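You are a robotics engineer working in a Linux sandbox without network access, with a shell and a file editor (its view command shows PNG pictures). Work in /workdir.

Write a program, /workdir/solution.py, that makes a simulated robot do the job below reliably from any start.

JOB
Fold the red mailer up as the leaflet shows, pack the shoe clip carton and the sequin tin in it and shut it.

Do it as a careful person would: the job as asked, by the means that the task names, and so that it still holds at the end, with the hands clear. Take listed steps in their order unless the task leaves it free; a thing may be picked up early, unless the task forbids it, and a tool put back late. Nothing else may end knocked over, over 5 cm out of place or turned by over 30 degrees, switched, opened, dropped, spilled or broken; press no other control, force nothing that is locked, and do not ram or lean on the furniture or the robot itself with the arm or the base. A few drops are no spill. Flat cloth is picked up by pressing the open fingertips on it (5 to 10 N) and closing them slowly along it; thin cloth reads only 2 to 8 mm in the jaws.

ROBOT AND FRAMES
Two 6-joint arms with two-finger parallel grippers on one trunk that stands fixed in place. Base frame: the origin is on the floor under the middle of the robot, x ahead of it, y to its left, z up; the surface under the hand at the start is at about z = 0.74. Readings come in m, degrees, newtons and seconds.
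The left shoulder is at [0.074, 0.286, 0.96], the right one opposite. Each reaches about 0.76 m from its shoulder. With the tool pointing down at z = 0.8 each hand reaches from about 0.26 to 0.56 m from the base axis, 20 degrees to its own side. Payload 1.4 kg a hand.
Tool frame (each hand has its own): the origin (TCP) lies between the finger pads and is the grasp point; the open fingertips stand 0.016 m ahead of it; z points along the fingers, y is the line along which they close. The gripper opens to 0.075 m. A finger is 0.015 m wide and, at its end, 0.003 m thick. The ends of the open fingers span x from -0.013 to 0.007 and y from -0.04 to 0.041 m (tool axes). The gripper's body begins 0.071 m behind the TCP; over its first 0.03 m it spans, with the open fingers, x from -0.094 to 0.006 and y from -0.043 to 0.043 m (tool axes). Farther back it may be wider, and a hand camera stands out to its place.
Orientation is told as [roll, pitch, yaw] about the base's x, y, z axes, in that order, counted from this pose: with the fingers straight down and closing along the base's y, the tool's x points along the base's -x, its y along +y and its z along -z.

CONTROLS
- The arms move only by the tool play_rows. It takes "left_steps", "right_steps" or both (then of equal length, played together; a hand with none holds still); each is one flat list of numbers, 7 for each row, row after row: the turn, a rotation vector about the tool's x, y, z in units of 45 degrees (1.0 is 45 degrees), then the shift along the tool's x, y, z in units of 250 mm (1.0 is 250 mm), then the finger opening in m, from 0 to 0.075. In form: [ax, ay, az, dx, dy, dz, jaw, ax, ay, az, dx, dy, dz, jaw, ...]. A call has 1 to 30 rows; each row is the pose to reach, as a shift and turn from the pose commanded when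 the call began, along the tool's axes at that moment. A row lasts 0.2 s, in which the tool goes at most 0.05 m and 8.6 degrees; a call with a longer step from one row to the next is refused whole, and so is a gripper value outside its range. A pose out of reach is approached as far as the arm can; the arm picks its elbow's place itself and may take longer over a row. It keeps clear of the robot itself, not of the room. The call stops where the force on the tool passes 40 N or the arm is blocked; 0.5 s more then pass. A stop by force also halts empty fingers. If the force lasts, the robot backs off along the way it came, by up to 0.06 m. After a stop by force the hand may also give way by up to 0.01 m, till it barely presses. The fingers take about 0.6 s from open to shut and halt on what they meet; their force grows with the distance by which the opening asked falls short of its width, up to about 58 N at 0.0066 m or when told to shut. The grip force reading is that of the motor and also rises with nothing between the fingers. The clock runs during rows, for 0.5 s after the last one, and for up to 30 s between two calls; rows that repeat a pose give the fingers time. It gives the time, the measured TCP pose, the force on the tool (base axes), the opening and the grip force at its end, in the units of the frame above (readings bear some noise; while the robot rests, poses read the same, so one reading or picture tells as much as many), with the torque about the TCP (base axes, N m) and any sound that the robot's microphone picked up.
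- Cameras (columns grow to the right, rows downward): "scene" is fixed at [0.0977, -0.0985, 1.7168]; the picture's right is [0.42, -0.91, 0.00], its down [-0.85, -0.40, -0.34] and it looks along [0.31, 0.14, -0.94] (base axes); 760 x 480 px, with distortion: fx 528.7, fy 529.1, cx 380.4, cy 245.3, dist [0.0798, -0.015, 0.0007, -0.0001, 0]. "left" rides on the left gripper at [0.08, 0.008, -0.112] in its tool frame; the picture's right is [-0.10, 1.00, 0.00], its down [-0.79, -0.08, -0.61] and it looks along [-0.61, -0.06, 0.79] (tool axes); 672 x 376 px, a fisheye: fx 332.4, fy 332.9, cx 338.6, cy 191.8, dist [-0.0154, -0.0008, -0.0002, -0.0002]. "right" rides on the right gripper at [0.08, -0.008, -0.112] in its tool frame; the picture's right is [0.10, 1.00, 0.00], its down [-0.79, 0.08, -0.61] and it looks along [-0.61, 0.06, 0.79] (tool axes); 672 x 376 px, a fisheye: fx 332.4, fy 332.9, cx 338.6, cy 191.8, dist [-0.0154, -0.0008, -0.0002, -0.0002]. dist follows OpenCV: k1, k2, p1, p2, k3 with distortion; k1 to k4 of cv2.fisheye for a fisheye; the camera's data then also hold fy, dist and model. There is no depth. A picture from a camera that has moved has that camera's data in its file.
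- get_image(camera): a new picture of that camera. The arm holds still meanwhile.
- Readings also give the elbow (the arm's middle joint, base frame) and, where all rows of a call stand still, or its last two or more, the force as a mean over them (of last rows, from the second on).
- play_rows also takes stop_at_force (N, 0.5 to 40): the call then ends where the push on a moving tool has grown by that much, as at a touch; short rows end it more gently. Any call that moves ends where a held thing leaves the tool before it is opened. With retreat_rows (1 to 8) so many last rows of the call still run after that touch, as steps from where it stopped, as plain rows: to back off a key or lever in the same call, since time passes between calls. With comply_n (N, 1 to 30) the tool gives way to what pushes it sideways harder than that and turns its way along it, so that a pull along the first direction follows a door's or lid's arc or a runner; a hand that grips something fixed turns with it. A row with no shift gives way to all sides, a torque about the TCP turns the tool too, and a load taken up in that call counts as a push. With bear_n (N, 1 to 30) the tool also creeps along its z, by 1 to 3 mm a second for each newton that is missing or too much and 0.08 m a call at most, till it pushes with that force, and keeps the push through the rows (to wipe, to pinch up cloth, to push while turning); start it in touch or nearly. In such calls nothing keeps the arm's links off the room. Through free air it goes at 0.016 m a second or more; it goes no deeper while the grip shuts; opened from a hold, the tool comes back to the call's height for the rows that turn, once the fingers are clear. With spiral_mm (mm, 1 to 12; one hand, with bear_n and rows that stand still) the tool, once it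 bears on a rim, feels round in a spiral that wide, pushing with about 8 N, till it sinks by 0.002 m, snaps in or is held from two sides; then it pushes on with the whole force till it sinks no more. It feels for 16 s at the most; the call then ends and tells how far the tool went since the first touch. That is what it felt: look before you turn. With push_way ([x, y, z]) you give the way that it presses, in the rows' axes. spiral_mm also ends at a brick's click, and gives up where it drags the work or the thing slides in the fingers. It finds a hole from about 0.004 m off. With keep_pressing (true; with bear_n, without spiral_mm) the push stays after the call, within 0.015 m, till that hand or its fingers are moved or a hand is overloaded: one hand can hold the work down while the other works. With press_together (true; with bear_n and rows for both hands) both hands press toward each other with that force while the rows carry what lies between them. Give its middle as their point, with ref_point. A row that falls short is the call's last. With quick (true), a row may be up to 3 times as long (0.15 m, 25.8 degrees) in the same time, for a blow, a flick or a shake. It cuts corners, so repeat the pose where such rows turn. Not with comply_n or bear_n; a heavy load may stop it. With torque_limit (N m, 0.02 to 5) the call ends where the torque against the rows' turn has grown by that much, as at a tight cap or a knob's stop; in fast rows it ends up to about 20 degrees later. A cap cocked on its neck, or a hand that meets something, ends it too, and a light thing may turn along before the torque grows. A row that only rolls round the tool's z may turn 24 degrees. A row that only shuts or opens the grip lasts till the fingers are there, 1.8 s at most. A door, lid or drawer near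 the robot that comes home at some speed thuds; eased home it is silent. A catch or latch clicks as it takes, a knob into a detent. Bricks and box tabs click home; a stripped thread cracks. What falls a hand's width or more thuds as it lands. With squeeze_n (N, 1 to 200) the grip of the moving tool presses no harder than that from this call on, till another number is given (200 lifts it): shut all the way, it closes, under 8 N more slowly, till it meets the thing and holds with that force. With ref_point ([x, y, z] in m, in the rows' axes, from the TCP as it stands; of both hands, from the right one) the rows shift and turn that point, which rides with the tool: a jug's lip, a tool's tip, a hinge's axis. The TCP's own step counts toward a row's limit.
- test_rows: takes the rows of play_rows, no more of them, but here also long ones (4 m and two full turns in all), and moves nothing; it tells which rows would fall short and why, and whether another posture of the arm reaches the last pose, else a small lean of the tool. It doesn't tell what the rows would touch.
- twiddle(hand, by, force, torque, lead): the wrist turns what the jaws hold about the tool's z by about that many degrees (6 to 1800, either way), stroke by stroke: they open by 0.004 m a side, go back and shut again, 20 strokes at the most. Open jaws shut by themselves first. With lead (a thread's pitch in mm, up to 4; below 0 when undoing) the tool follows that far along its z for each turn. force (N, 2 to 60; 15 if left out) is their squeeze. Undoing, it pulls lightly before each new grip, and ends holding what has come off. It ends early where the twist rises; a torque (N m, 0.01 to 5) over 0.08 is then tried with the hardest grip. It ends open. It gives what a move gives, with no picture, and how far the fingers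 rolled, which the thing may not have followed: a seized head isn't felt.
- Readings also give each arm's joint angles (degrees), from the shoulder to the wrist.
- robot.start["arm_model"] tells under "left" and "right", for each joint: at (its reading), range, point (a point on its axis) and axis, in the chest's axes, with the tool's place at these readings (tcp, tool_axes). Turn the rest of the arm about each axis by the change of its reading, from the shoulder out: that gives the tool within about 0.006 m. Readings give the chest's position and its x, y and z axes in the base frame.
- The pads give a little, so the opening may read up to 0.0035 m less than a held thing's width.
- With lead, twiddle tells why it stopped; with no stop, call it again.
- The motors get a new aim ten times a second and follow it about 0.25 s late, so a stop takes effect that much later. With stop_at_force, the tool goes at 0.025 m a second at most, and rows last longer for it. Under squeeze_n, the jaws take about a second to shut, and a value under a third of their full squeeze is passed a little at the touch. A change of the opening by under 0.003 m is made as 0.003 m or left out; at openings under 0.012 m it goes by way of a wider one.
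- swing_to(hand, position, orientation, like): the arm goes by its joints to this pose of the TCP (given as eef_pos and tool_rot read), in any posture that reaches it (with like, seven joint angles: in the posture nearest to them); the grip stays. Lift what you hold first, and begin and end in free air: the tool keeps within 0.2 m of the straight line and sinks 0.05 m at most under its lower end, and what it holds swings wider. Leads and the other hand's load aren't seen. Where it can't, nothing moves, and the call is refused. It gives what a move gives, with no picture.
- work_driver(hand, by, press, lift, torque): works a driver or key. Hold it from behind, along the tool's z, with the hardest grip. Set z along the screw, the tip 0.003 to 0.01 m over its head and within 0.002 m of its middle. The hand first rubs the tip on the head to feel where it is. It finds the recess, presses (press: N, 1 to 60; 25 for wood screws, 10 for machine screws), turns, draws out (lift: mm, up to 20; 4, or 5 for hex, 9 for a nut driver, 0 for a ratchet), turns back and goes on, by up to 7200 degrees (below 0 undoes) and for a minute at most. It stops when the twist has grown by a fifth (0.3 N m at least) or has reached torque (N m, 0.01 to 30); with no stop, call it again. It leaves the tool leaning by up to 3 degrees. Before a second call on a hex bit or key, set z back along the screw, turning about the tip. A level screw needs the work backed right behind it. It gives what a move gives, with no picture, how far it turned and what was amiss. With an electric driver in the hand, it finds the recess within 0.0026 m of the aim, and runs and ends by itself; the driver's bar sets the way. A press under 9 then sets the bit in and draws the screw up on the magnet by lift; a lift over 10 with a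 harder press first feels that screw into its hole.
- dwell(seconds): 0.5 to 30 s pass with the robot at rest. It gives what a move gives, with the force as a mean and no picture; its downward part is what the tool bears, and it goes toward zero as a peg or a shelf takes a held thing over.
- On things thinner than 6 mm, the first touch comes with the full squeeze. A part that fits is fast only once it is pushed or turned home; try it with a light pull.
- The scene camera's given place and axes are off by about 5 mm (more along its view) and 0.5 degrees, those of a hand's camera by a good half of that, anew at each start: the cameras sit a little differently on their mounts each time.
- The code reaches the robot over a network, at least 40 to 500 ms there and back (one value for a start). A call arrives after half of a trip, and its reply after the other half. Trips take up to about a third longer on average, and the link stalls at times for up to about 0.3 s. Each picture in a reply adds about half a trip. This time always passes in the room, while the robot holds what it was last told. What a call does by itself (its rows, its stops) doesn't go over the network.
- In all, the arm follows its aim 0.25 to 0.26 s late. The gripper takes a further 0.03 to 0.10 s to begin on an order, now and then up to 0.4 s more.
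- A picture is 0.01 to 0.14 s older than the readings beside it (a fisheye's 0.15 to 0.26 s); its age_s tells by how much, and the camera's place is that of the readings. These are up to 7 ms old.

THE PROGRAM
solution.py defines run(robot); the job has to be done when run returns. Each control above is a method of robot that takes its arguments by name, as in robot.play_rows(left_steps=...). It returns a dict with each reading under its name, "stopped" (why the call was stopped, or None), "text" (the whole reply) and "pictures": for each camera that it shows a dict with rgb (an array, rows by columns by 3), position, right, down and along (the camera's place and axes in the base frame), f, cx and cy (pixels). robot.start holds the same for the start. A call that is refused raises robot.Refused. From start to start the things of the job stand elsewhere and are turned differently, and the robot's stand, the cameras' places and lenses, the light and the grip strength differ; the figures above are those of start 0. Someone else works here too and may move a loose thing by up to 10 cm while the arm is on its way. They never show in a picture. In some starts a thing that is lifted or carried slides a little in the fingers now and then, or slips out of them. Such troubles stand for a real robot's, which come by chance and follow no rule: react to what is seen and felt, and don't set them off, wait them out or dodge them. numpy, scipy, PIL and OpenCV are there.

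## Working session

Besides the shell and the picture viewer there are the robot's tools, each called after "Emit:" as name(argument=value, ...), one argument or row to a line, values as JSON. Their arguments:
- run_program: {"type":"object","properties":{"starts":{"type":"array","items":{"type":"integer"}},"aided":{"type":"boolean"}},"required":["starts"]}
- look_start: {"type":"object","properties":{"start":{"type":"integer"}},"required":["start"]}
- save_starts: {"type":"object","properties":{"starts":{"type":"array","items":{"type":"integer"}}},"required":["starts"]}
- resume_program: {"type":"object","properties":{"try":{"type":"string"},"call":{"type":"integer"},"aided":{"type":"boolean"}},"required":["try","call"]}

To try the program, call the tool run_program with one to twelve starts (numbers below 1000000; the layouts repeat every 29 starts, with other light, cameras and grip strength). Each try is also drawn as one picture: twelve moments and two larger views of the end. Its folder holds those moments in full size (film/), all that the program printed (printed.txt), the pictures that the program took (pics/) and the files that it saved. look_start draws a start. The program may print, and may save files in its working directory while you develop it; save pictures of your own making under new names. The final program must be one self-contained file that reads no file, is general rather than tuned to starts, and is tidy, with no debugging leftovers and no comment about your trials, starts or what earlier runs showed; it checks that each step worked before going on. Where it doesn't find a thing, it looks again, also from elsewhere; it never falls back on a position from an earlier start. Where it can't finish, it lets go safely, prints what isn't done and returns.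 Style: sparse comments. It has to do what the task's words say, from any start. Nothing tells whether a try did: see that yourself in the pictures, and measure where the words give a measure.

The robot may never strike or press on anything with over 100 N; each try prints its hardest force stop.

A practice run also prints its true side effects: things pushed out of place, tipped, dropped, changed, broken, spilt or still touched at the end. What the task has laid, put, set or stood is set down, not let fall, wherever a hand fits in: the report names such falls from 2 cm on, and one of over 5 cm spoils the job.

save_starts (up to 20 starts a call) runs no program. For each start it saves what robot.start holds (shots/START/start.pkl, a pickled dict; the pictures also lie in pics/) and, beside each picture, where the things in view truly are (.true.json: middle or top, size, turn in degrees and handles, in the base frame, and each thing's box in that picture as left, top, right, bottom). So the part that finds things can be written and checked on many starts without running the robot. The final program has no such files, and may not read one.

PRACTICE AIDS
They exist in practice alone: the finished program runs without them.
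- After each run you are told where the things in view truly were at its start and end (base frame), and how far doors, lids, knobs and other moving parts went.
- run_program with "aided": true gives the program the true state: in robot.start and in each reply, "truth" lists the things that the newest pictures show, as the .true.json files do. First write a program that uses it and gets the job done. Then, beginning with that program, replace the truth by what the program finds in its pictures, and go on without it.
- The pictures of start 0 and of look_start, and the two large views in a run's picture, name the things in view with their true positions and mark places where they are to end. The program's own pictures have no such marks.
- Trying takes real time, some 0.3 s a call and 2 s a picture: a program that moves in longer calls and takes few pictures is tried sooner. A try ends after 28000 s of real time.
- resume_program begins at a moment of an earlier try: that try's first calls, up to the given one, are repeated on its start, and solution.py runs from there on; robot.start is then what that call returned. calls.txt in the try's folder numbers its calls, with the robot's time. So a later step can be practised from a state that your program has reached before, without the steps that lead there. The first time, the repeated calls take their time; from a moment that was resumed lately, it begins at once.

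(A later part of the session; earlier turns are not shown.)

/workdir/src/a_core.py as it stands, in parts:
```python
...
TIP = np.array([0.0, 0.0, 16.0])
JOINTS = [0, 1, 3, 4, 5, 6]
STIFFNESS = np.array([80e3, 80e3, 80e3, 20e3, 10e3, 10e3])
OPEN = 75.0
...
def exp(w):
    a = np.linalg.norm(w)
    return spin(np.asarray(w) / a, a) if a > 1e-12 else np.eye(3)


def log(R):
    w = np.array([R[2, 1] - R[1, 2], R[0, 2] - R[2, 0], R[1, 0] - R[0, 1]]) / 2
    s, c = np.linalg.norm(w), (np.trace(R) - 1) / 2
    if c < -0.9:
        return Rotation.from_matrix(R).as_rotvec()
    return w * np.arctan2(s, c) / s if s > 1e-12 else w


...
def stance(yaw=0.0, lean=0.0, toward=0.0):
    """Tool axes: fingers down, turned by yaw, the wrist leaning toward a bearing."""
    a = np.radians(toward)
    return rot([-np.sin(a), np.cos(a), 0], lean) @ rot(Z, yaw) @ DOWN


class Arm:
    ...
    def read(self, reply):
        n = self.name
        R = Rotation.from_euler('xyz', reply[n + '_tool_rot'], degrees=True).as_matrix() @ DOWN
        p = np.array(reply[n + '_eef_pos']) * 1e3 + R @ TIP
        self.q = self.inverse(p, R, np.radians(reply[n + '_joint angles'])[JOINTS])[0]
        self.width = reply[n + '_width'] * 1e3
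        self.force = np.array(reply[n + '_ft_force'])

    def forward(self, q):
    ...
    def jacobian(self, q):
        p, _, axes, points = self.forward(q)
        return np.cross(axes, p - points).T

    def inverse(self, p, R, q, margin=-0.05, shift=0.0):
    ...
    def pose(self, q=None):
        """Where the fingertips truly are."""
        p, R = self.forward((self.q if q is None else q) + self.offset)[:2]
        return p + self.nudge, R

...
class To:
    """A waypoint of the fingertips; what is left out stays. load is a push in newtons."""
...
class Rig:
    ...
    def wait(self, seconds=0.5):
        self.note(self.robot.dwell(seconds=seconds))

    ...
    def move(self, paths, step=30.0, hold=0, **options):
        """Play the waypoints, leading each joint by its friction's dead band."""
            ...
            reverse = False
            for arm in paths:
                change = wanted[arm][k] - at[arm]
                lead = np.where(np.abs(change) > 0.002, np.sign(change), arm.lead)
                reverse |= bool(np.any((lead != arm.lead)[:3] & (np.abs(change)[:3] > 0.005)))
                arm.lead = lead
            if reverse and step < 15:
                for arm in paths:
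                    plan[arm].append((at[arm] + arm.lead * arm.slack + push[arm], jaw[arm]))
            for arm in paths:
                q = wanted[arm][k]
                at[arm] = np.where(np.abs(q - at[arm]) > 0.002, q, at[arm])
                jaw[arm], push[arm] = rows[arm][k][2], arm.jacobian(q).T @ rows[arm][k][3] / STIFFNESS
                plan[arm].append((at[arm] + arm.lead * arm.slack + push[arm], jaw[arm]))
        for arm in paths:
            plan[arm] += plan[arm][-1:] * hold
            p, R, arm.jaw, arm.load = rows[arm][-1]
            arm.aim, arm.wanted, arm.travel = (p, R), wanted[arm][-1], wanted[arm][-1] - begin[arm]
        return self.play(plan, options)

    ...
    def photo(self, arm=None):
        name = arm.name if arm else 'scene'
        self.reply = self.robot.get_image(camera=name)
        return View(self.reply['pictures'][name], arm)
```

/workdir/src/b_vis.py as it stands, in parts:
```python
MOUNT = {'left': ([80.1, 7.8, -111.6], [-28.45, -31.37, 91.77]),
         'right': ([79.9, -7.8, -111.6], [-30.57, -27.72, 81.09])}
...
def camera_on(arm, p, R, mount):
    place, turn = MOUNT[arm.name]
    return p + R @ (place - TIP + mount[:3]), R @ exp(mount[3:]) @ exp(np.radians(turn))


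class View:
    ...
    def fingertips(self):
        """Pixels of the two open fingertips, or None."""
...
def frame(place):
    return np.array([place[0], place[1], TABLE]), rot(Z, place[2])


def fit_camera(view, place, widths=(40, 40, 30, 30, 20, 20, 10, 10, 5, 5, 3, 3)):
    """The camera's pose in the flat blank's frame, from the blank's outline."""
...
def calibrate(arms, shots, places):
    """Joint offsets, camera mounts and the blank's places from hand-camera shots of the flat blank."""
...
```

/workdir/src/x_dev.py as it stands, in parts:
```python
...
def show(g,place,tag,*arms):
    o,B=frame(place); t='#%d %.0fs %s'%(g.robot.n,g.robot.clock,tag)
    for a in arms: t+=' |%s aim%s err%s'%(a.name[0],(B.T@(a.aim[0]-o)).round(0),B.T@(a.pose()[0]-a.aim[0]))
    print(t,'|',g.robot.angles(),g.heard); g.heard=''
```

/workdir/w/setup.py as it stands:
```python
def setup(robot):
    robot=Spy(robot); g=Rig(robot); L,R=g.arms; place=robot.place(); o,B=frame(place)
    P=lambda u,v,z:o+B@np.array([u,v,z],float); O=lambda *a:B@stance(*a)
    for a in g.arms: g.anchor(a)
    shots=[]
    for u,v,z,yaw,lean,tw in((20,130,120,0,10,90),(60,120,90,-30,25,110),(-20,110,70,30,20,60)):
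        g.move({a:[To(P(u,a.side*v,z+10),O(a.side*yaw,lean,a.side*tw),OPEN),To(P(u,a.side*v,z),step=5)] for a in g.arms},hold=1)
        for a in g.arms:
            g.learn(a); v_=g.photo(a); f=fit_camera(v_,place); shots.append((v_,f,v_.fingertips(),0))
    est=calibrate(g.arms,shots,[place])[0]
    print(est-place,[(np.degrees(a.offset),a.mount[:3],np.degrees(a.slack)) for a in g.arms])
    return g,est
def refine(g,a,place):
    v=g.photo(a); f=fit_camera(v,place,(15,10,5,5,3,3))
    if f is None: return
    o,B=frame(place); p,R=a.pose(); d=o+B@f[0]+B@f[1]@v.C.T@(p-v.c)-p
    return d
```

```bash
cd /workdir; python3 - <<'E'
s=open('src/a_core.py').read()
s=s.replace("STIFFNESS = np.array([80e3, 80e3, 80e3, 20e3, 10e3, 10e3])","STIFFNESS = np.array([80e3, 80e3, 80e3, 10e3, 10e3, 10e3])\nLAG = np.array([0, 0, 0, 0.4, 0.4, 0.4])")
s=s.replace("""                q = wanted[arm][k]
                at[arm] =""","""                q = wanted[arm][k]
                ahead = LAG * (wanted[arm][min(k + 1, len(rows[arm]) - 1)] - q)
                at[arm] =""").replace("""                plan[arm].append((at[arm] + arm.lead * arm.slack + push[arm], jaw[arm]))
        for arm in paths:
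            plan[arm] +=""","""                plan[arm].append((at[arm] + arm.lead * arm.slack + push[arm] + ahead, jaw[arm]))
        for arm in paths:
            plan[arm] +=""")
open('src/a_core.py','w').write(s)
s=open('w/setup.py').read().replace("    print(est-place,","    (est-place,")
open('w/setup.py','w').write(s)
E
cat > w/e6.py <<'E'
def dq(a): print('     ',a.name,'sent-q',np.degrees(a.sent-a.q),'want-q',np.degrees(a.wanted-a.q),'JtF',a.jacobian(a.q).T@a.load/1e3,'F',a.force)
def run(robot):
    g,place=setup(robot); L,R=g.arms; o,B=frame(place)
    P=lambda u,v,z:o+B@np.array([u,v,z],float); O=lambda *a:B@stance(*a)
    g.move({L:[To(P(15,-10,30),O(-20,35,60),0),To(P(15,-10,10),step=5),To(P(15,-10,4),step=4),To(load=-12*Z)],
        R:[To(P(-125,-22,30),O(90,0,180),0),To(P(-125,-22,10),step=5),To(P(-125,-22,0),step=4),To(load=-2*Z)]},hold=1); dq(L)
    g.move({R:[To(P(-112,-22,0)),To(load=B@[4,0,-2])]},4); show(g,place,'in',R); dq(R)
    for z in (6,12,18):
        g.move({R:[To(P(-112+z/5,-22,z),load=B@[4*(1-z/40),0,0])]},3); show(g,place,'up',R)
    def arc(t,r=48,d=3):
        t=np.radians(t); return P(-51.5-r*np.cos(t)-d*np.sin(t),-22,1.3+r*np.sin(t)-d*np.cos(t))
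    g.move({R:[To(arc(30,57),O(90,10,180),load=B@[1,0,0])]},4); show(g,place,'30',R); g.photo(R)
    g.move({R:[To(arc(40,48),load=0*Z),To(arc(60))]},6); show(g,place,'60',R)
    g.move({R:[To(P(-125,-22,25))]},15); show(g,place,'rest',R)
    g.move({R:[To(arc(a),O(90,15,180)) for a in range(30,91,15)]},10); show(g,place,'90',R)
    g.wait(5); show(g,place,'held',R)
    g.move({R:[To(P(-125,-22,45))]},15); show(g,place,'rest',R)
    g.move({L:[To(load=0*Z),To(P(15,20,60)),To(P(40,200,120))]}); g.photo(R)
    place=g.robot.place(); o,B=frame(place)
    t0=g.robot.truth['red mailer front wall']['now']
    OO=lambda t:O(90,90-t,180)
    g.move({R:[To(arc(t0,80,0),OO(t0),30),To(arc(t0,25,0),step=10),To(jaw=0)]},hold=2); show(g,place,'grip',R)
    last=t0
    for t in (110,130,145,160):
        g.move({R:[To(arc(a,24,0),OO(a)) for a in np.linspace(last,t,6)[1:]]},18,hold=1); show(g,place,'to%d'%t,R)
        last=t-35
        g.move({R:[To(arc(a,24,0),OO(a)) for a in np.linspace(t,last,4)[1:]]+[To(jaw=40)]},18,hold=2); show(g,place,'rest',R)
        if t<160: g.move({R:[To(jaw=0)]})
    g.wait(10); show(g,place,'later',R)
    g.photo(R); g.photo()
E
cat src/a_core.py src/b_vis.py src/x_dev.py w/setup.py w/e6.py > solution.py
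```

```text
(no output)
```

Emit:
run_program(
  starts=[27],
  aided=true,
)

```text
start 27: the program ran to its end; ended at 79 s after 40 calls; force stops 0; side effects: none; picture: runs/010_start27/film.png
truly, at the start (base frame, m): red mailer middle [0.446, -0.019, 0.741], turned -91.0 degrees; shoe clip carton middle [0.442, -0.406, 0.748], turned -102.0 degrees; red mailer inside top [0.45, -0.02, 0.743], turned -91.0 degrees; sequin tin middle [0.474, 0.296, 0.748], turned -107.0 degrees; red mailer right front ear middle [0.365, -0.126, 0.741], turned to -0.0 degrees (shut 90.0, open 0.0); red mailer right wall top middle [0.444, -0.17, 0.741], turned to -0.0 degrees (shut 90.0, open 0.0); red mailer right inner wall middle [0.444, -0.202, 0.741], turned to -0.0 degrees (shut 90.0, open 0.0); red mailer right outer wall middle [0.445, -0.137, 0.741], turned to -0.0 degrees (shut 90.0, open 0.0); red mailer front wall middle [0.365, -0.018, 0.741], turned to 0.0 degrees (shut 90.0, open 0.0); red mailer right back ear middle [0.524, -0.128, 0.741], turned to 0.0 degrees (shut 90.0, open 0.0); red mailer back wall middle [0.527, -0.02, 0.741], turned to -0.0 degrees (shut 90.0, open 0.0); red mailer right lid wing middle [0.605, -0.12, 0.741], turned to 0.0 degrees (shut 90.0, open 0.0); red mailer left front ear middle [0.368, 0.089, 0.741], turned to -0.0 degrees (shut 90.0, open 0.0); red mailer left outer wall middle [0.447, 0.099, 0.741], turned to -0.0 degrees (shut 90.0, open 0.0); red mailer lid middle [0.606, -0.021, 0.741], turned to -0.0 degrees (shut 90.0, open 0.0); red mailer left back ear middle [0.527, 0.087, 0.741], turned to 0.0 degrees (shut 90.0, open 0.0)
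truly, at the end (base frame, m): red mailer middle [0.536, -0.018, 0.742], turned -86.0 degrees; shoe clip carton middle [0.442, -0.406, 0.748], turned -102.0 degrees; red mailer inside top [0.54, -0.018, 0.743], turned -86.0 degrees; sequin tin middle [0.474, 0.296, 0.748], turned -107.0 degrees; red mailer front wall middle [0.455, -0.024, 0.742], turned to -0.2 degrees (shut 90.0, open 0.0); red mailer right front ear middle [0.464, -0.131, 0.742], turned to 0.4 degrees (shut 90.0, open 0.0); red mailer left inner wall middle [0.523, 0.164, 0.742], turned to 0.0 degrees (shut 90.0, open 0.0); red mailer left front ear middle [0.449, 0.083, 0.742], turned to 0.1 degrees (shut 90.0, open 0.0); red mailer left wall top middle [0.525, 0.132, 0.742], turned to 0.1 degrees (shut 90.0, open 0.0); red mailer right outer wall middle [0.544, -0.136, 0.742], turned to 0.0 degrees (shut 90.0, open 0.0); red mailer left outer wall middle [0.527, 0.1, 0.742], turned to 0.0 degrees (shut 90.0, open 0.0); red mailer right wall top middle [0.547, -0.169, 0.742], turned to 0.1 degrees (shut 90.0, open 0.0); red mailer right inner wall middle [0.549, -0.2, 0.742], turned to 0.0 degrees (shut 90.0, open 0.0); red mailer left back ear middle [0.608, 0.095, 0.742], turned to 0.1 degrees (shut 90.0, open 0.0); red mailer back wall middle [0.617, -0.012, 0.742], turned to 0.0 degrees (shut 90.0, open 0.0); red mailer right back ear middle [0.623, -0.119, 0.742], turned to 0.2 degrees (shut 90.0, open 0.0)
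truly, parts that move: red mailer right front ear turns from 90 (shut) to 0 (open) degrees: -0 at the start, -0 to 0.4 on the way, 0.4 at the end; red mailer right wall top turns from 90 (shut) to 0 (open) degrees: -0 at the start, -0 to 0.1 on the way, 0.1 at the end; red mailer right inner wall turns from 90 (shut) to 0 (open) degrees: -0 at the start, -0 to -0 on the way, 0 at the end; red mailer right outer wall turns from 90 (shut) to 0 (open) degrees: -0 at the start, -0 to 0.1 on the way, 0 at the end; red mailer front wall turns from 90 (shut) to 0 (open) degrees: 0 at the start, -0.2 to 0.2 on the way, -0.2 at the end; red mailer right back ear turns from 90 (shut) to 0 (open) degrees: 0 at the start, 0 to 0.2 on the way, 0.2 at the end; red mailer back wall turns from 90 (shut) to 0 (open) degrees: -0 at the start, -0 to -0 on the way, 0 at the end; red mailer right lid wing turns from 90 (shut) to 0 (open) degrees: 0 at the start, 0 to 0 on the way, 0 at the end
an: row 2 (row 2: the arm would meet the other arm; short by 0.005 m and 1.0 degrees)
#17 28s 30 |r aim[-102.  -22.   27.] err[-12.7  -3.7 -25.3] |  box[443. -21.   0.] z1 t0 right hand out of reach, approached as far as the arm can: row 8 (row 8: the arm would meet the other arm; short by 0.005 m and 2.0 degrees)
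#19 30s 60 |r aim[-78. -22.  41.] err[-36.4  -5.1 -39.7] |  box[443. -21.   0.] z1 t0 
#20 31s rest |r aim[-125.  -22.   25.] err[  9.9  -4.3 -22.7] |  box[443. -21.   0.] z1 t0 right hand out of reach, approached as far as the arm can: row 2 (row 2: the arm would meet the other arm; short by 0.01 m and 0.0 degrees)
#21 33s 90 |r aim[-54. -22.  49.] err[-58.3  -5.8 -47.4] |  box[443. -21.   0.] z1 t0 right hand out of reach, approached as far as the arm can: row 6 (row 6: the arm would meet the other arm; short by 0.004 m and 0.0 degrees)
#22 39s held |r aim[-54. -22.  49.] err[-57.9  -5.9 -47.3] |  box[443. -21.   0.] z1 t0 
#23 40s rest |r aim[-125.  -22.   45.] err[ 12.4  -5.3 -42.3] |  box[443. -21.   0.] z1 t0 right hand out of reach, approached as far as the arm can: row 2 (row 2: the arm would meet the other arm; short by 0.017 m and 1.0 degrees)
#26 46s grip |r aim[-76. -22.   1.] err[11.1  5.9 18.3] |  box[516. -17.   4.] z2 t0 right hand out of reach, approached as far as the arm can: row 8 (row 8: the arm would meet the robot's body; short by 0.002 m and 6.0 degrees)
#27 47s to110 |r aim[-43. -22.  24.] err[-24.9   4.3 -17.4] |  box[516. -17.   4.] z2 t0 right hand out of reach, approached as far as the arm can: row 1 (row 1: the arm would meet the robot's body; short by 0.004 m and 2.0 degrees)
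#28 48s rest |r aim[-58. -22.  24.] err[-10.4   4.3 -18.1] |  box[516. -17.   4.] z2 t0 right hand out of reach, approached as far as the arm can: row 1 (row 1: the arm would meet the robot's body; short by 0.026 m and 8.0 degrees)
#30 52s to130 |r aim[-36. -22.  20.] err[ -9.1  -0.4 -13.6] |  box[520. -18.   4.] z2 t0 
#31 55s rest |r aim[-49. -22.  25.] err[ 3.1  4.9 -3.6] |  box[516. -20.   4.] z2 t0 
#33 59s to145 |r aim[-32. -22.  15.] err[-10.2  -1.2 -10. ] |  box[527. -19.   4.] z2 t0 
#34 62s rest |r aim[-43. -22.  24.] err[-20.7  -0.4  -7.9] |  box[522. -20.   4.] z2 t0 
#36 65s to160 |r aim[-29. -22.  10.] err[-16.3  -3.8  -4.7] |  box[537. -18.   4.] z2 t0 
#37 68s rest |r aim[-38. -22.  21.] err[-18.   -0.5  -6.3] |  box[536. -18.   4.] z2 t0 
#38 79s later |r aim[-38. -22.  21.] err[-18.   -0.6  -6.2] |  box[536. -18.   4.] z2 t0
```

```bash
cd /workdir; head -9 runs/010_start27/printed.txt | cut -c1-330; ls runs/010_start27/film | tr '\n' ' '; python3 -c "
import cv2,glob,numpy as np
f=sorted(glob.glob('runs/010_start27/film/*'))
im=[cv2.imread(x) for x in f]; print(im[0].shape)
p=sorted(glob.glob('runs/010_start27/pics/*right.png'))
a=cv2.imread(p[4]); 
cv2.imwrite('w/v.png',np.hstack([cv2.resize(im[4][100:400,180:520],None,fx=2,fy=2),cv2.copyMakeBorder(a,0,600-376,0,0,0)]))"
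```

```text
      left sent-q [  0.4  14.4 -17.8   4.8   7.1  -2.2] want-q [  0.1   8.8 -18.8   7.8   0.7   0.1] JtF [ 0.   5.4  2.3 -0.7  1.3 -0.3] F [ 4.2  0.7 15.2]
#13 23s in |r aim[-112.  -22.    0.] err[-2.9 -4.5  1.6] |  box[443. -21.   0.] z1 t0 
      right sent-q [-1.   1.3 -1.2 -4.8  3.8 -1.5] want-q [ 0.2 -0.1  0.4 -1.8  0.1  0.2] JtF [-1.1  0.1 -0.7 -0.7  0.5 -0.2] F [-8.6 -2.5  4.4]
#14 24s up |r aim[-111.  -22.    6.] err[-4.  -4.5 -4.4] |  box[443. -21.   0.] z1 t0 right hand out of reach, approached as far as the arm can: row 1 (row 1: the arm would meet the other arm; short by 0.021 m and 3.0 degrees)
#15 24s up |r aim[-110.  -22.   12.] err[ -5.2  -4.5 -10.4] |  box[443. -21.   0.] z1 t0 right hand out of reach, approached as far as the arm can: row 1 (row 1: the arm would meet the other arm; short by 0.003 m and 1.0 degrees)
#16 26s up |r aim[-108.  -22.   18.] err[ -6.4  -4.5 -16.4] |  box[443. -21.   0.] z1 t0 right hand out of reach, approached as far as the arm can: row 2 (row 2: the arm would meet the other arm; short by 0.005 m and 1.0 degrees)
#17 28s 30 |r aim[-102.  -22.   27.] err[-12.7  -3.7 -25.3] |  box[443. -21.   0.] z1 t0 right hand out of reach, approached as far as the arm can: row 8 (row 8: the arm would meet the other arm; short by 0.005 m and 2.0 degrees)
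#19 30s 60 |r aim[-78. -22.  41.] err[-36.4  -5.1 -39.7] |  box[443. -21.   0.] z1 t0 
#20 31s rest |r aim[-125.  -22.   25.] err[  9.9  -4.3 -22.7] |  box[443. -21.   0.] z1 t0 right hand out of reach, approached as far as the arm can: row 2 (row 2: the arm would meet the other arm; short by 0.01 m and 0.0 degrees)
00_0s.png 01_6s.png 02_13s.png 03_28s.png 04_33s.png 05_39s.png 06_46s.png 07_52s.png 08_59s.png 09_79s.png 10_79s.png 11_79s.png (400, 640, 3)
```

View /workdir/w/v.png

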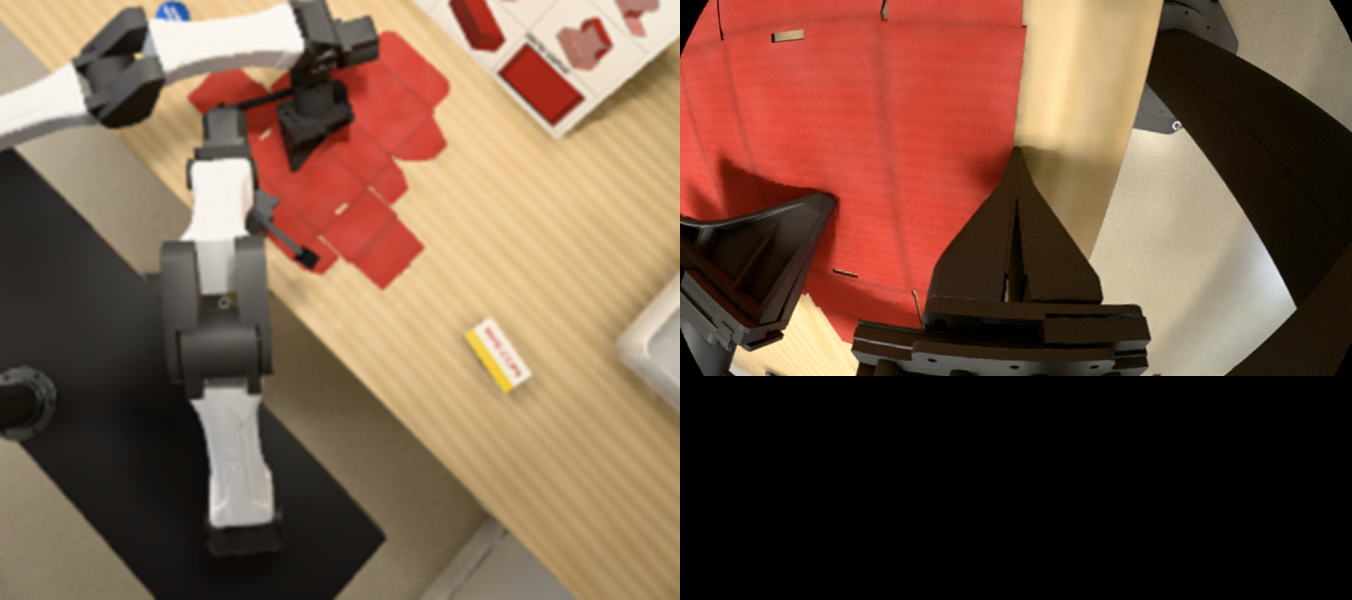

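```bash
cd /workdir; cat > w/e7.py <<'E'
def run(robot):
    g,place=setup(robot); L,R=g.arms; o,B=frame(place)
    P=lambda u,v,z:o+B@np.array([u,v,z],float); O=lambda *a:B@stance(*a)
    log_=[]
    for st in (O(0,30,90),O(-60,25,150)):
        g.move({L:[To(P(-40,260,30),st,0),To(P(-40,260,0),step=5)],R:[To(P(-80,-150,100))]})
        for F in (4,10,16):
            g.move({L:[To(load=-F*Z)]},hold=1); r=g.reply
            p,Rt,ax,pt=L.forward(L.q); tcp=p-Rt@TIP
            tau=np.cross(ax,tcp-pt)@L.force/1e3+ax@np.array(r['left_ft_torque'])
            print('F',F,L.force,'tau*10',tau*10,'sent-q',np.degrees(L.sent-L.q),'want-q',np.degrees(L.wanted-L.q))
        g.move({L:[To(load=0*Z),To(P(-40,260,60))]})
    def W(th,w,ui=-43,z=2.7,F=8,**k):
        t=np.radians(th); return To(P(ui-w/2*np.cos(t),-25,z+w/2*np.sin(t)),O(90,th,0),w,-F*Z,**k)
    g.move({R:[W(-3,75,z=30,F=0),W(-3,75,z=10,F=0,step=5),W(-3,75,F=0,step=4),W(-3,75)]},hold=1); show(g,place,'down',R)
    g.move({R:[W(-3,69),W(-3,63)]},hold=1); show(g,place,'close',R); print(R.width); g.photo(R)
    for th,w in((3,62),(10,61),(20,60),(30,58)):
        g.move({R:[W(th,w)]},10); show(g,place,'roll%d'%th,R)
    g.photo(R)
    for th,w in((35,54),(25,48),(15,40),(5,30),(0,20),(0,10)):
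        g.move({R:[W(th,w)]},10); show(g,place,'close%d'%w,R)
    g.photo(R)
    def arc(t,r=48,d=3):
        t=np.radians(t); return P(-51.5-r*np.cos(t)-d*np.sin(t),-25,1.3+r*np.sin(t)-d*np.cos(t))
    OO=lambda t:O(90,90-t,180)
    g.move({R:[To(arc(90,10,0),OO(90),load=0*Z),To(jaw=0)]},10); show(g,place,'pinch',R)
    last=90
    for t in (90,110,125,140):
        g.move({R:[To(arc(a,12,0),OO(a)) for a in np.linspace(last,t,4)[1:]]},18,hold=1); show(g,place,'to%d'%t,R)
        last=t-30
        g.move({R:[To(arc(a,12,0),OO(a)) for a in np.linspace(t,last,4)[1:]]+[To(jaw=25)]},18,hold=2); show(g,place,'rest',R)
        if t<140: g.move({R:[To(jaw=0)]})
    g.wait(10); show(g,place,'later',R)
    g.photo(R); g.photo()
E
cat src/a_core.py src/b_vis.py src/x_dev.py w/setup.py w/e7.py > solution.py
```

```text
(no output)
```

Emit:
run_program(
  starts=[9],
  aided=true,
)

```text
start 9: the program ran to its end; ended at 99 s after 51 calls; force stops 0; side effects: mailer is still touched; picture: runs/011_start9/film.png
truly, at the start (base frame, m): red mailer middle [0.381, 0.036, 0.741], turned -85.0 degrees; shoe clip carton middle [0.395, -0.337, 0.748], turned -159.0 degrees; red mailer inside top [0.385, 0.037, 0.743], turned -85.0 degrees; sequin tin middle [0.462, 0.338, 0.748], turned -87.0 degrees; red mailer right front ear middle [0.311, -0.078, 0.741], turned to -0.0 degrees (shut 90.0, open 0.0); red mailer right outer wall middle [0.391, -0.081, 0.741], turned to -0.0 degrees (shut 90.0, open 0.0); red mailer right wall top middle [0.394, -0.114, 0.741], turned to -0.0 degrees (shut 90.0, open 0.0); red mailer front wall middle [0.301, 0.029, 0.741], turned to 0.0 degrees (shut 90.0, open 0.0); red mailer right inner wall middle [0.397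, -0.146, 0.741], turned to -0.0 degrees (shut 90.0, open 0.0); red mailer right back ear middle [0.47, -0.064, 0.741], turned to 0.0 degrees (shut 90.0, open 0.0); red mailer left front ear middle [0.293, 0.137, 0.741], turned to -0.0 degrees (shut 90.0, open 0.0); red mailer left outer wall middle [0.371, 0.154, 0.741], turned to -0.0 degrees (shut 90.0, open 0.0); red mailer left wall top middle [0.368, 0.187, 0.741], turned to -0.0 degrees (shut 90.0, open 0.0); red mailer left inner wall middle [0.365, 0.219, 0.741], turned to -0.0 degrees (shut 90.0, open 0.0); red mailer back wall middle [0.462, 0.043, 0.741], turned to -0.0 degrees (shut 90.0, open 0.0); red mailer left back ear middle [0.451, 0.15, 0.741], turned to 0.0 degrees (shut 90.0, open 0.0)
truly, at the end (base frame, m): red mailer middle [0.363, 0.032, 0.741], turned -86.0 degrees; shoe clip carton middle [0.395, -0.337, 0.748], turned -159.0 degrees; red mailer inside top [0.367, 0.032, 0.743], turned -86.0 degrees; sequin tin middle [0.462, 0.338, 0.748], turned -87.0 degrees; red mailer front wall middle [0.282, 0.026, 0.742], turned to 0.2 degrees (shut 90.0, open 0.0); red mailer right front ear middle [0.292, -0.081, 0.742], turned to 0.1 degrees (shut 90.0, open 0.0); red mailer right outer wall middle [0.372, -0.086, 0.742], turned to 0.1 degrees (shut 90.0, open 0.0); red mailer left inner wall middle [0.349, 0.214, 0.742], turned to -0.0 degrees (shut 90.0, open 0.0); red mailer back wall middle [0.444, 0.038, 0.741], turned to -0.0 degrees (shut 90.0, open 0.0); red mailer right wall top middle [0.375, -0.119, 0.742], turned to 0.0 degrees (shut 90.0, open 0.0); red mailer left wall top middle [0.351, 0.182, 0.742], turned to 0.0 degrees (shut 90.0, open 0.0); red mailer left front ear middle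 [0.275, 0.133, 0.742], turned to 0.3 degrees (shut 90.0, open 0.0); red mailer right back ear middle [0.451, -0.069, 0.742], turned to 0.0 degrees (shut 90.0, open 0.0); red mailer left outer wall middle [0.354, 0.149, 0.742], turned to 0.0 degrees (shut 90.0, open 0.0); red mailer right inner wall middle [0.377, -0.15, 0.742], turned to 0.0 degrees (shut 90.0, open 0.0); red mailer left back ear middle [0.434, 0.145, 0.742], turned to 0.0 degrees (shut 90.0, open 0.0)
truly, parts that move: red mailer right front ear turns from 90 (shut) to 0 (open) degrees: -0 at the start, -0 to 0.1 on the way, 0.1 at the end; red mailer right outer wall turns from 90 (shut) to 0 (open) degrees: -0 at the start, -0 to 0.1 on the way, 0.1 at the end; red mailer right wall top turns from 90 (shut) to 0 (open) degrees: -0 at the start, -0 to -0 on the way, 0 at the end; red mailer front wall turns from 90 (shut) to 0 (open) degrees: 0 at the start, 0 to 0.2 on the way, 0.2 at the end; red mailer right inner wall turns from 90 (shut) to 0 (open) degrees: -0 at the start, -0 to -0 on the way, 0 at the end; red mailer right back ear turns from 90 (shut) to 0 (open) degrees: 0 at the start, 0 to 0 on the way, 0 at the end; red mailer left front ear turns from 90 (shut) to 0 (open) degrees: -0 at the start, -0 to 0.3 on the way, 0.3 at the end; red mailer left outer wall turns from 90 (shut) to 0 (open) degrees: -0 at the start, -0 to 0.2 on the way, 0 at the end
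0.6] tau*10 [  2.5 -50.4 -23.   -5.8   0.6   0.9] sent-q [-0.1  3.5  1.4 -1.1 -1.3 -0.6] want-q [ 0.3  1.4  0.1 -2.5 -0.3  0.1]
F 10 [-4.  -1.8 29.3] tau*10 [  3.3 -52.5 -32.  -10.6  -0.2   0.4] sent-q [-0.1  4.2  2.1  2.1 -1.5 -0.3] want-q [ 0.2  1.2 -0.  -2.5 -0.3 -0.1]
F 16 [-4.6 -1.9 31.1] tau*10 [  3.9 -55.5 -32.8 -11.3  -0.3  -0.1] sent-q [-0.1  5.2  2.7  5.7 -1.7  0. ] want-q [ 0.3  1.2 -0.3 -2.2 -0.3 -0.1]
#22 40s down |r aim[-80. -25.   1.] err[-1.5  0.6  9. ] |  box[381.  36.   5.] z1 t0 left hand out of reach, approached as far as the arm can: row 1 (row 1: the arm would meet the robot's body; short by 0.022 m and 4.0 degrees)
#23 41s close |r aim[-74. -25.   1.] err[-6.7 -0.1  8.2] |  box[379.  36.   5.] z1 t0 
62.6
#25 43s roll3 |r aim[-74. -25.   4.] err[-6.7  1.1  7.7] |  box[379.  36.   5.] z1 t0 
#26 44s roll10 |r aim[-73. -25.   8.] err[-6.3  2.9  9.1] |  box[379.  36.   5.] z1 t0 
#27 46s roll20 |r aim[-71. -25.  13.] err[-3.1  5.1  9.3] |  box[379.  36.   5.] z1 t0 
#28 47s roll30 |r aim[-68. -25.  17.] err[-4.9  5.2  8. ] |  box[379.  36.   5.] z2 t0 
#30 49s close54 |r aim[-65. -25.  18.] err[-5.8  4.8  6.4] |  box[378.  36.   5.] z2 t0 
#31 51s close48 |r aim[-65. -25.  13.] err[-4.7  6.9  9.4] |  box[377.  36.   5.] z2 t0 
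#32 53s close40 |r aim[-62. -25.   8.] err[-7.9 -0.   9.6] |  box[377.  36.   5.] z2 t0 
#33 54s close30 |r aim[-58. -25.   4.] err[-10.2  -2.5   9. ] |  box[377.  36.   5.] z2 t0 
#34 56s close20 |r aim[-53. -25.   3.] err[-10.9  -3.2   8.7] |  box[377.  36.   5.] z2 t0 
#35 57s close10 |r aim[-48. -25.   3.] err[-10.3  -3.8   8.1] |  box[376.  36.   5.] z1 t0 
#37 59s pinch |r aim[-52. -25.  11.] err[-5.  -3.4  0.9] |  box[376.  36.   5.] z2 t0 
#38 61s to90 |r aim[-52. -25.  13.] err[-4.2 -3.7 -1.4] |  box[376.  36.   5.] z2 t0 
#39 64s rest |r aim[-58. -25.  12.] err[ 7.9 -2.1  8.5] |  box[374.  38.   4.] z1 t0 
#41 68s to110 |r aim[-47. -25.  13.] err[8.3 6.5 6.5] |  box[369.  38.   4.] z2 t0 
#42 72s rest |r aim[-54. -25.  13.] err[ 1.2 -3.8  1.3] |  box[363.  37.   4.] z2 t0 
#44 76s to125 |r aim[-45. -25.  11.] err[-0.7 -0.9  2.9] |  box[362.  36.   4.] z1 t0 
#45 79s rest |r aim[-50. -25.  13.] err[-12.5  -6.2   0.3] |  box[361.  34.   4.] z1 t0 
#47 84s to140 |r aim[-42. -25.   9.] err[-6.1 -0.9  5.4] |  box[360.  33.   4.] z2 t0 
#48 87s rest |r aim[-47. -25.  13.] err[-10.9  -0.7   6.2] |  box[361.  32.   4.] z1 t0 
#49 97s later |r aim[-47. -25.  13.] err[-8.6 -1.4  6.3] |  box[363.  32.   4.] z1 t0
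```

```bash
cd /workdir; head -7 runs/011_start9/printed.txt | cut -c1-200; cat > w/off.py <<'E'
import json,glob,pickle,os,sys
for f in('src/a_core.py','src/b_vis.py'): exec(open(f).read())
np.set_printoptions(precision=1,suppress=True,linewidth=200)
def load(run):
    s=int(run.split('start')[1])
    st=pickle.load(open(f'shots/{s}/start.pkl','rb')); arms={n:Arm(st,n) for n in('left','right')}; views=[]
    m=[x for x in json.load(open(f'shots/{s}/pics/000_scene.true.json'))['things'] if x['name']=='red mailer'][0]
    place=np.array([m['centre'][0]*1e3,m['centre'][1]*1e3,m['yaw']+90])
    for f in sorted(glob.glob(f'runs/{run}/pics/*.png')):
        n=f.split('_')[-1][:-4]; d=json.load(open(f[:-3]+'json')); d['rgb']=cv2.imread(f)[...,::-1]
        if n=='scene' or '000_' in f: continue
        a=arms[n]; C=Rotation.from_matrix(np.array([d['right'],d['down'],d['along']]).T).as_matrix()
        R=C@exp(np.radians(MOUNT[n][1])).T; p=np.array(d['position'])*1e3-R@(MOUNT[n][0]-TIP)
        a.q=a.inverse(p,R,np.radians([10,40,90,50,80,0]))[0]; views.append(View(d,a)); views[-1].file=f
    return arms,views,place
E
cat > w/an8.py <<'E'
exec(open('w/off.py').read())
arms,views,place=load('011_start9')
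shots=[(v,fit_camera(v,place),v.fingertips(),0) for v in views[:6]]
est=calibrate(list(arms.values()),shots,[place])[0]; print(est-place)
for a in arms.values(): print(np.degrees(a.offset),a.mount[:3],np.degrees(a.mount[3:]))
o,B=frame(place); ims=[]
for v in views[:9]:
    a=v.arm; p,R=a.pose(v.q); v.c,v.C=camera_on(a,p,R,a.mount); f=fit_camera(v,place)
    T=B@f[1]@v.C.T; print(v.file[-13:],f[3],v.data['age_s'],'tip',B.T@(p-o),'d',B.T@(o+B@f[0]+T@(p-v.c)-p),np.degrees(log(T)),v.fingertips() is not None,np.degrees(v.q))
cv2.imwrite('w/v.png',np.hstack([v.rgb[...,::-1] for v in views[6:8]]))
E
python3 w/an8.py
```

```text
F 4 [-1.4  0.4 -0.5] tau*10 [-0.7  4.3  6.5  3.2  0.8 -0.3] sent-q [ 0.2 -0.6 -0.2 -1.4  0.7  0.5] want-q [-0.2  0.1  0.3  0.6 -0.3  0.1]
F 10 [-0.6 -0.5  3.2] tau*10 [ 1.4 -5.4  0.5  3.4 -3.8  0.9] sent-q [ 0.3  0.2  0.3 -2.9  3.1 -0. ] want-q [-0.  -0.   0.4  0.8 -0.7  0.3]
F 16 [-0.4 -0.5  6.9] tau*10 [  1.2 -13.   -2.4   6.   -7.1   2.5] sent-q [ 0.3  1.   0.6 -4.3  5.7 -0.7] want-q [-0.1 -0.1  0.3  1.1 -0.9  0.3]
F 4 [-6.6 -1.4 30.6] tau*10 [  2.5 -50.4 -23.   -5.8   0.6   0.9] sent-q [-0.1  3.5  1.4 -1.1 -1.3 -0.6] want-q [ 0.3  1.4  0.1 -2.5 -0.3  0.1]
F 10 [-4.  -1.8 29.3] tau*10 [  3.3 -52.5 -32.  -10.6  -0.2   0.4] sent-q [-0.1  4.2  2.1  2.1 -1.5 -0.3] want-q [ 0.2  1.2 -0.  -2.5 -0.3 -0.1]
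F 16 [-4.6 -1.9 31.1] tau*10 [  3.9 -55.5 -32.8 -11.3  -0.3  -0.1] sent-q [-0.1  5.2  2.7  5.7 -1.7  0. ] want-q [ 0.3  1.2 -0.3 -2.2 -0.3 -0.1]
#22 40s down |r aim[-80. -25.   1.] err[-1.5  0.6  9. ] |  box[381.  36.   5.] z1 t0 left hand out of reach, approached as far as the arm can: row 1 (row 1: the arm would meet the robot's body; short 
[3.  0.7 1.4]
[-0.9  2.8 -4.2  5.4 -0.  -0.5] [ 0.9 -0.6 -1.2] [0.1 0.2 0. ]
[ 0.9 -3.6  5.6 -7.2  0.3  1.3] [ 2.2  3.  -4.3] [-0.1 -0.1 -0.5]
/004_left.png 285 0.223 tip [ 16.8 138.4 119.2] d [ 1.2 -0.1 -0.2] [ 0.   0.1 -1.4] True [14.6 27.4 95.9 53.9 80.8 20.3]
005_right.png 257 0.256 tip [  24.4 -122.1  117.4] d [-7.6 -0.4  0.4] [-0.  -0.1 -1.5] True [24.3 39.6 76.4 61.2 80.3 19.4]
/008_left.png 257 0.213 tip [ 57.8 127.8  86.8] d [-1.1 -1.9 -0.3] [ 0.1  0.1 -1.1] True [ 12.8  27.2 103.8  33.4  70.7  -9.3]
009_right.png 240 0.23 tip [  61.4 -112.1   93. ] d [-6.6 -1.2  0.4] [ 0.   0.1 -1.3] True [22.7 38.4 85.9 40.1 70.4 -9.6]
/012_left.png 233 0.219 tip [-20.3 116.5  70.8] d [ 0.3 -0.4  0.6] [-0.1 -0.2 -1.6] True [ 12.2  31.9 106.6  46.4  70.7  46.3]
013_right.png 199 0.253 tip [ -19.3 -103.5   67. ] d [-3.8 -1.1 -1.3] [ 0.  -0.1 -1.4] True [22.3 42.2 88.9 53.7 70.6 46.4]
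030_right.png 96 0.231 tip [-77.1 -26.9   9.9] d [-6.1  3.3 -7.4] [-0.7 -0.1 -1.5] False [ 55.1  49.1  86.4  48.9  91.7 -41.9]
036_right.png 112 0.245 tip [-69.3 -21.7  25.9] d [-10.4  -2.7  -9.5] [-0.5  0.  -1.8] False [ 45.7  69.2  48.   86.1  70.2 -54.1]
045_right.png 94 0.247 tip [-54.5 -30.2  11.5] d [-4.3  1.2 -7.8] [-0.8 -0.1 -1.4] True [ 51.6  54.2  76.4  57.   89.5 -45.2]
```

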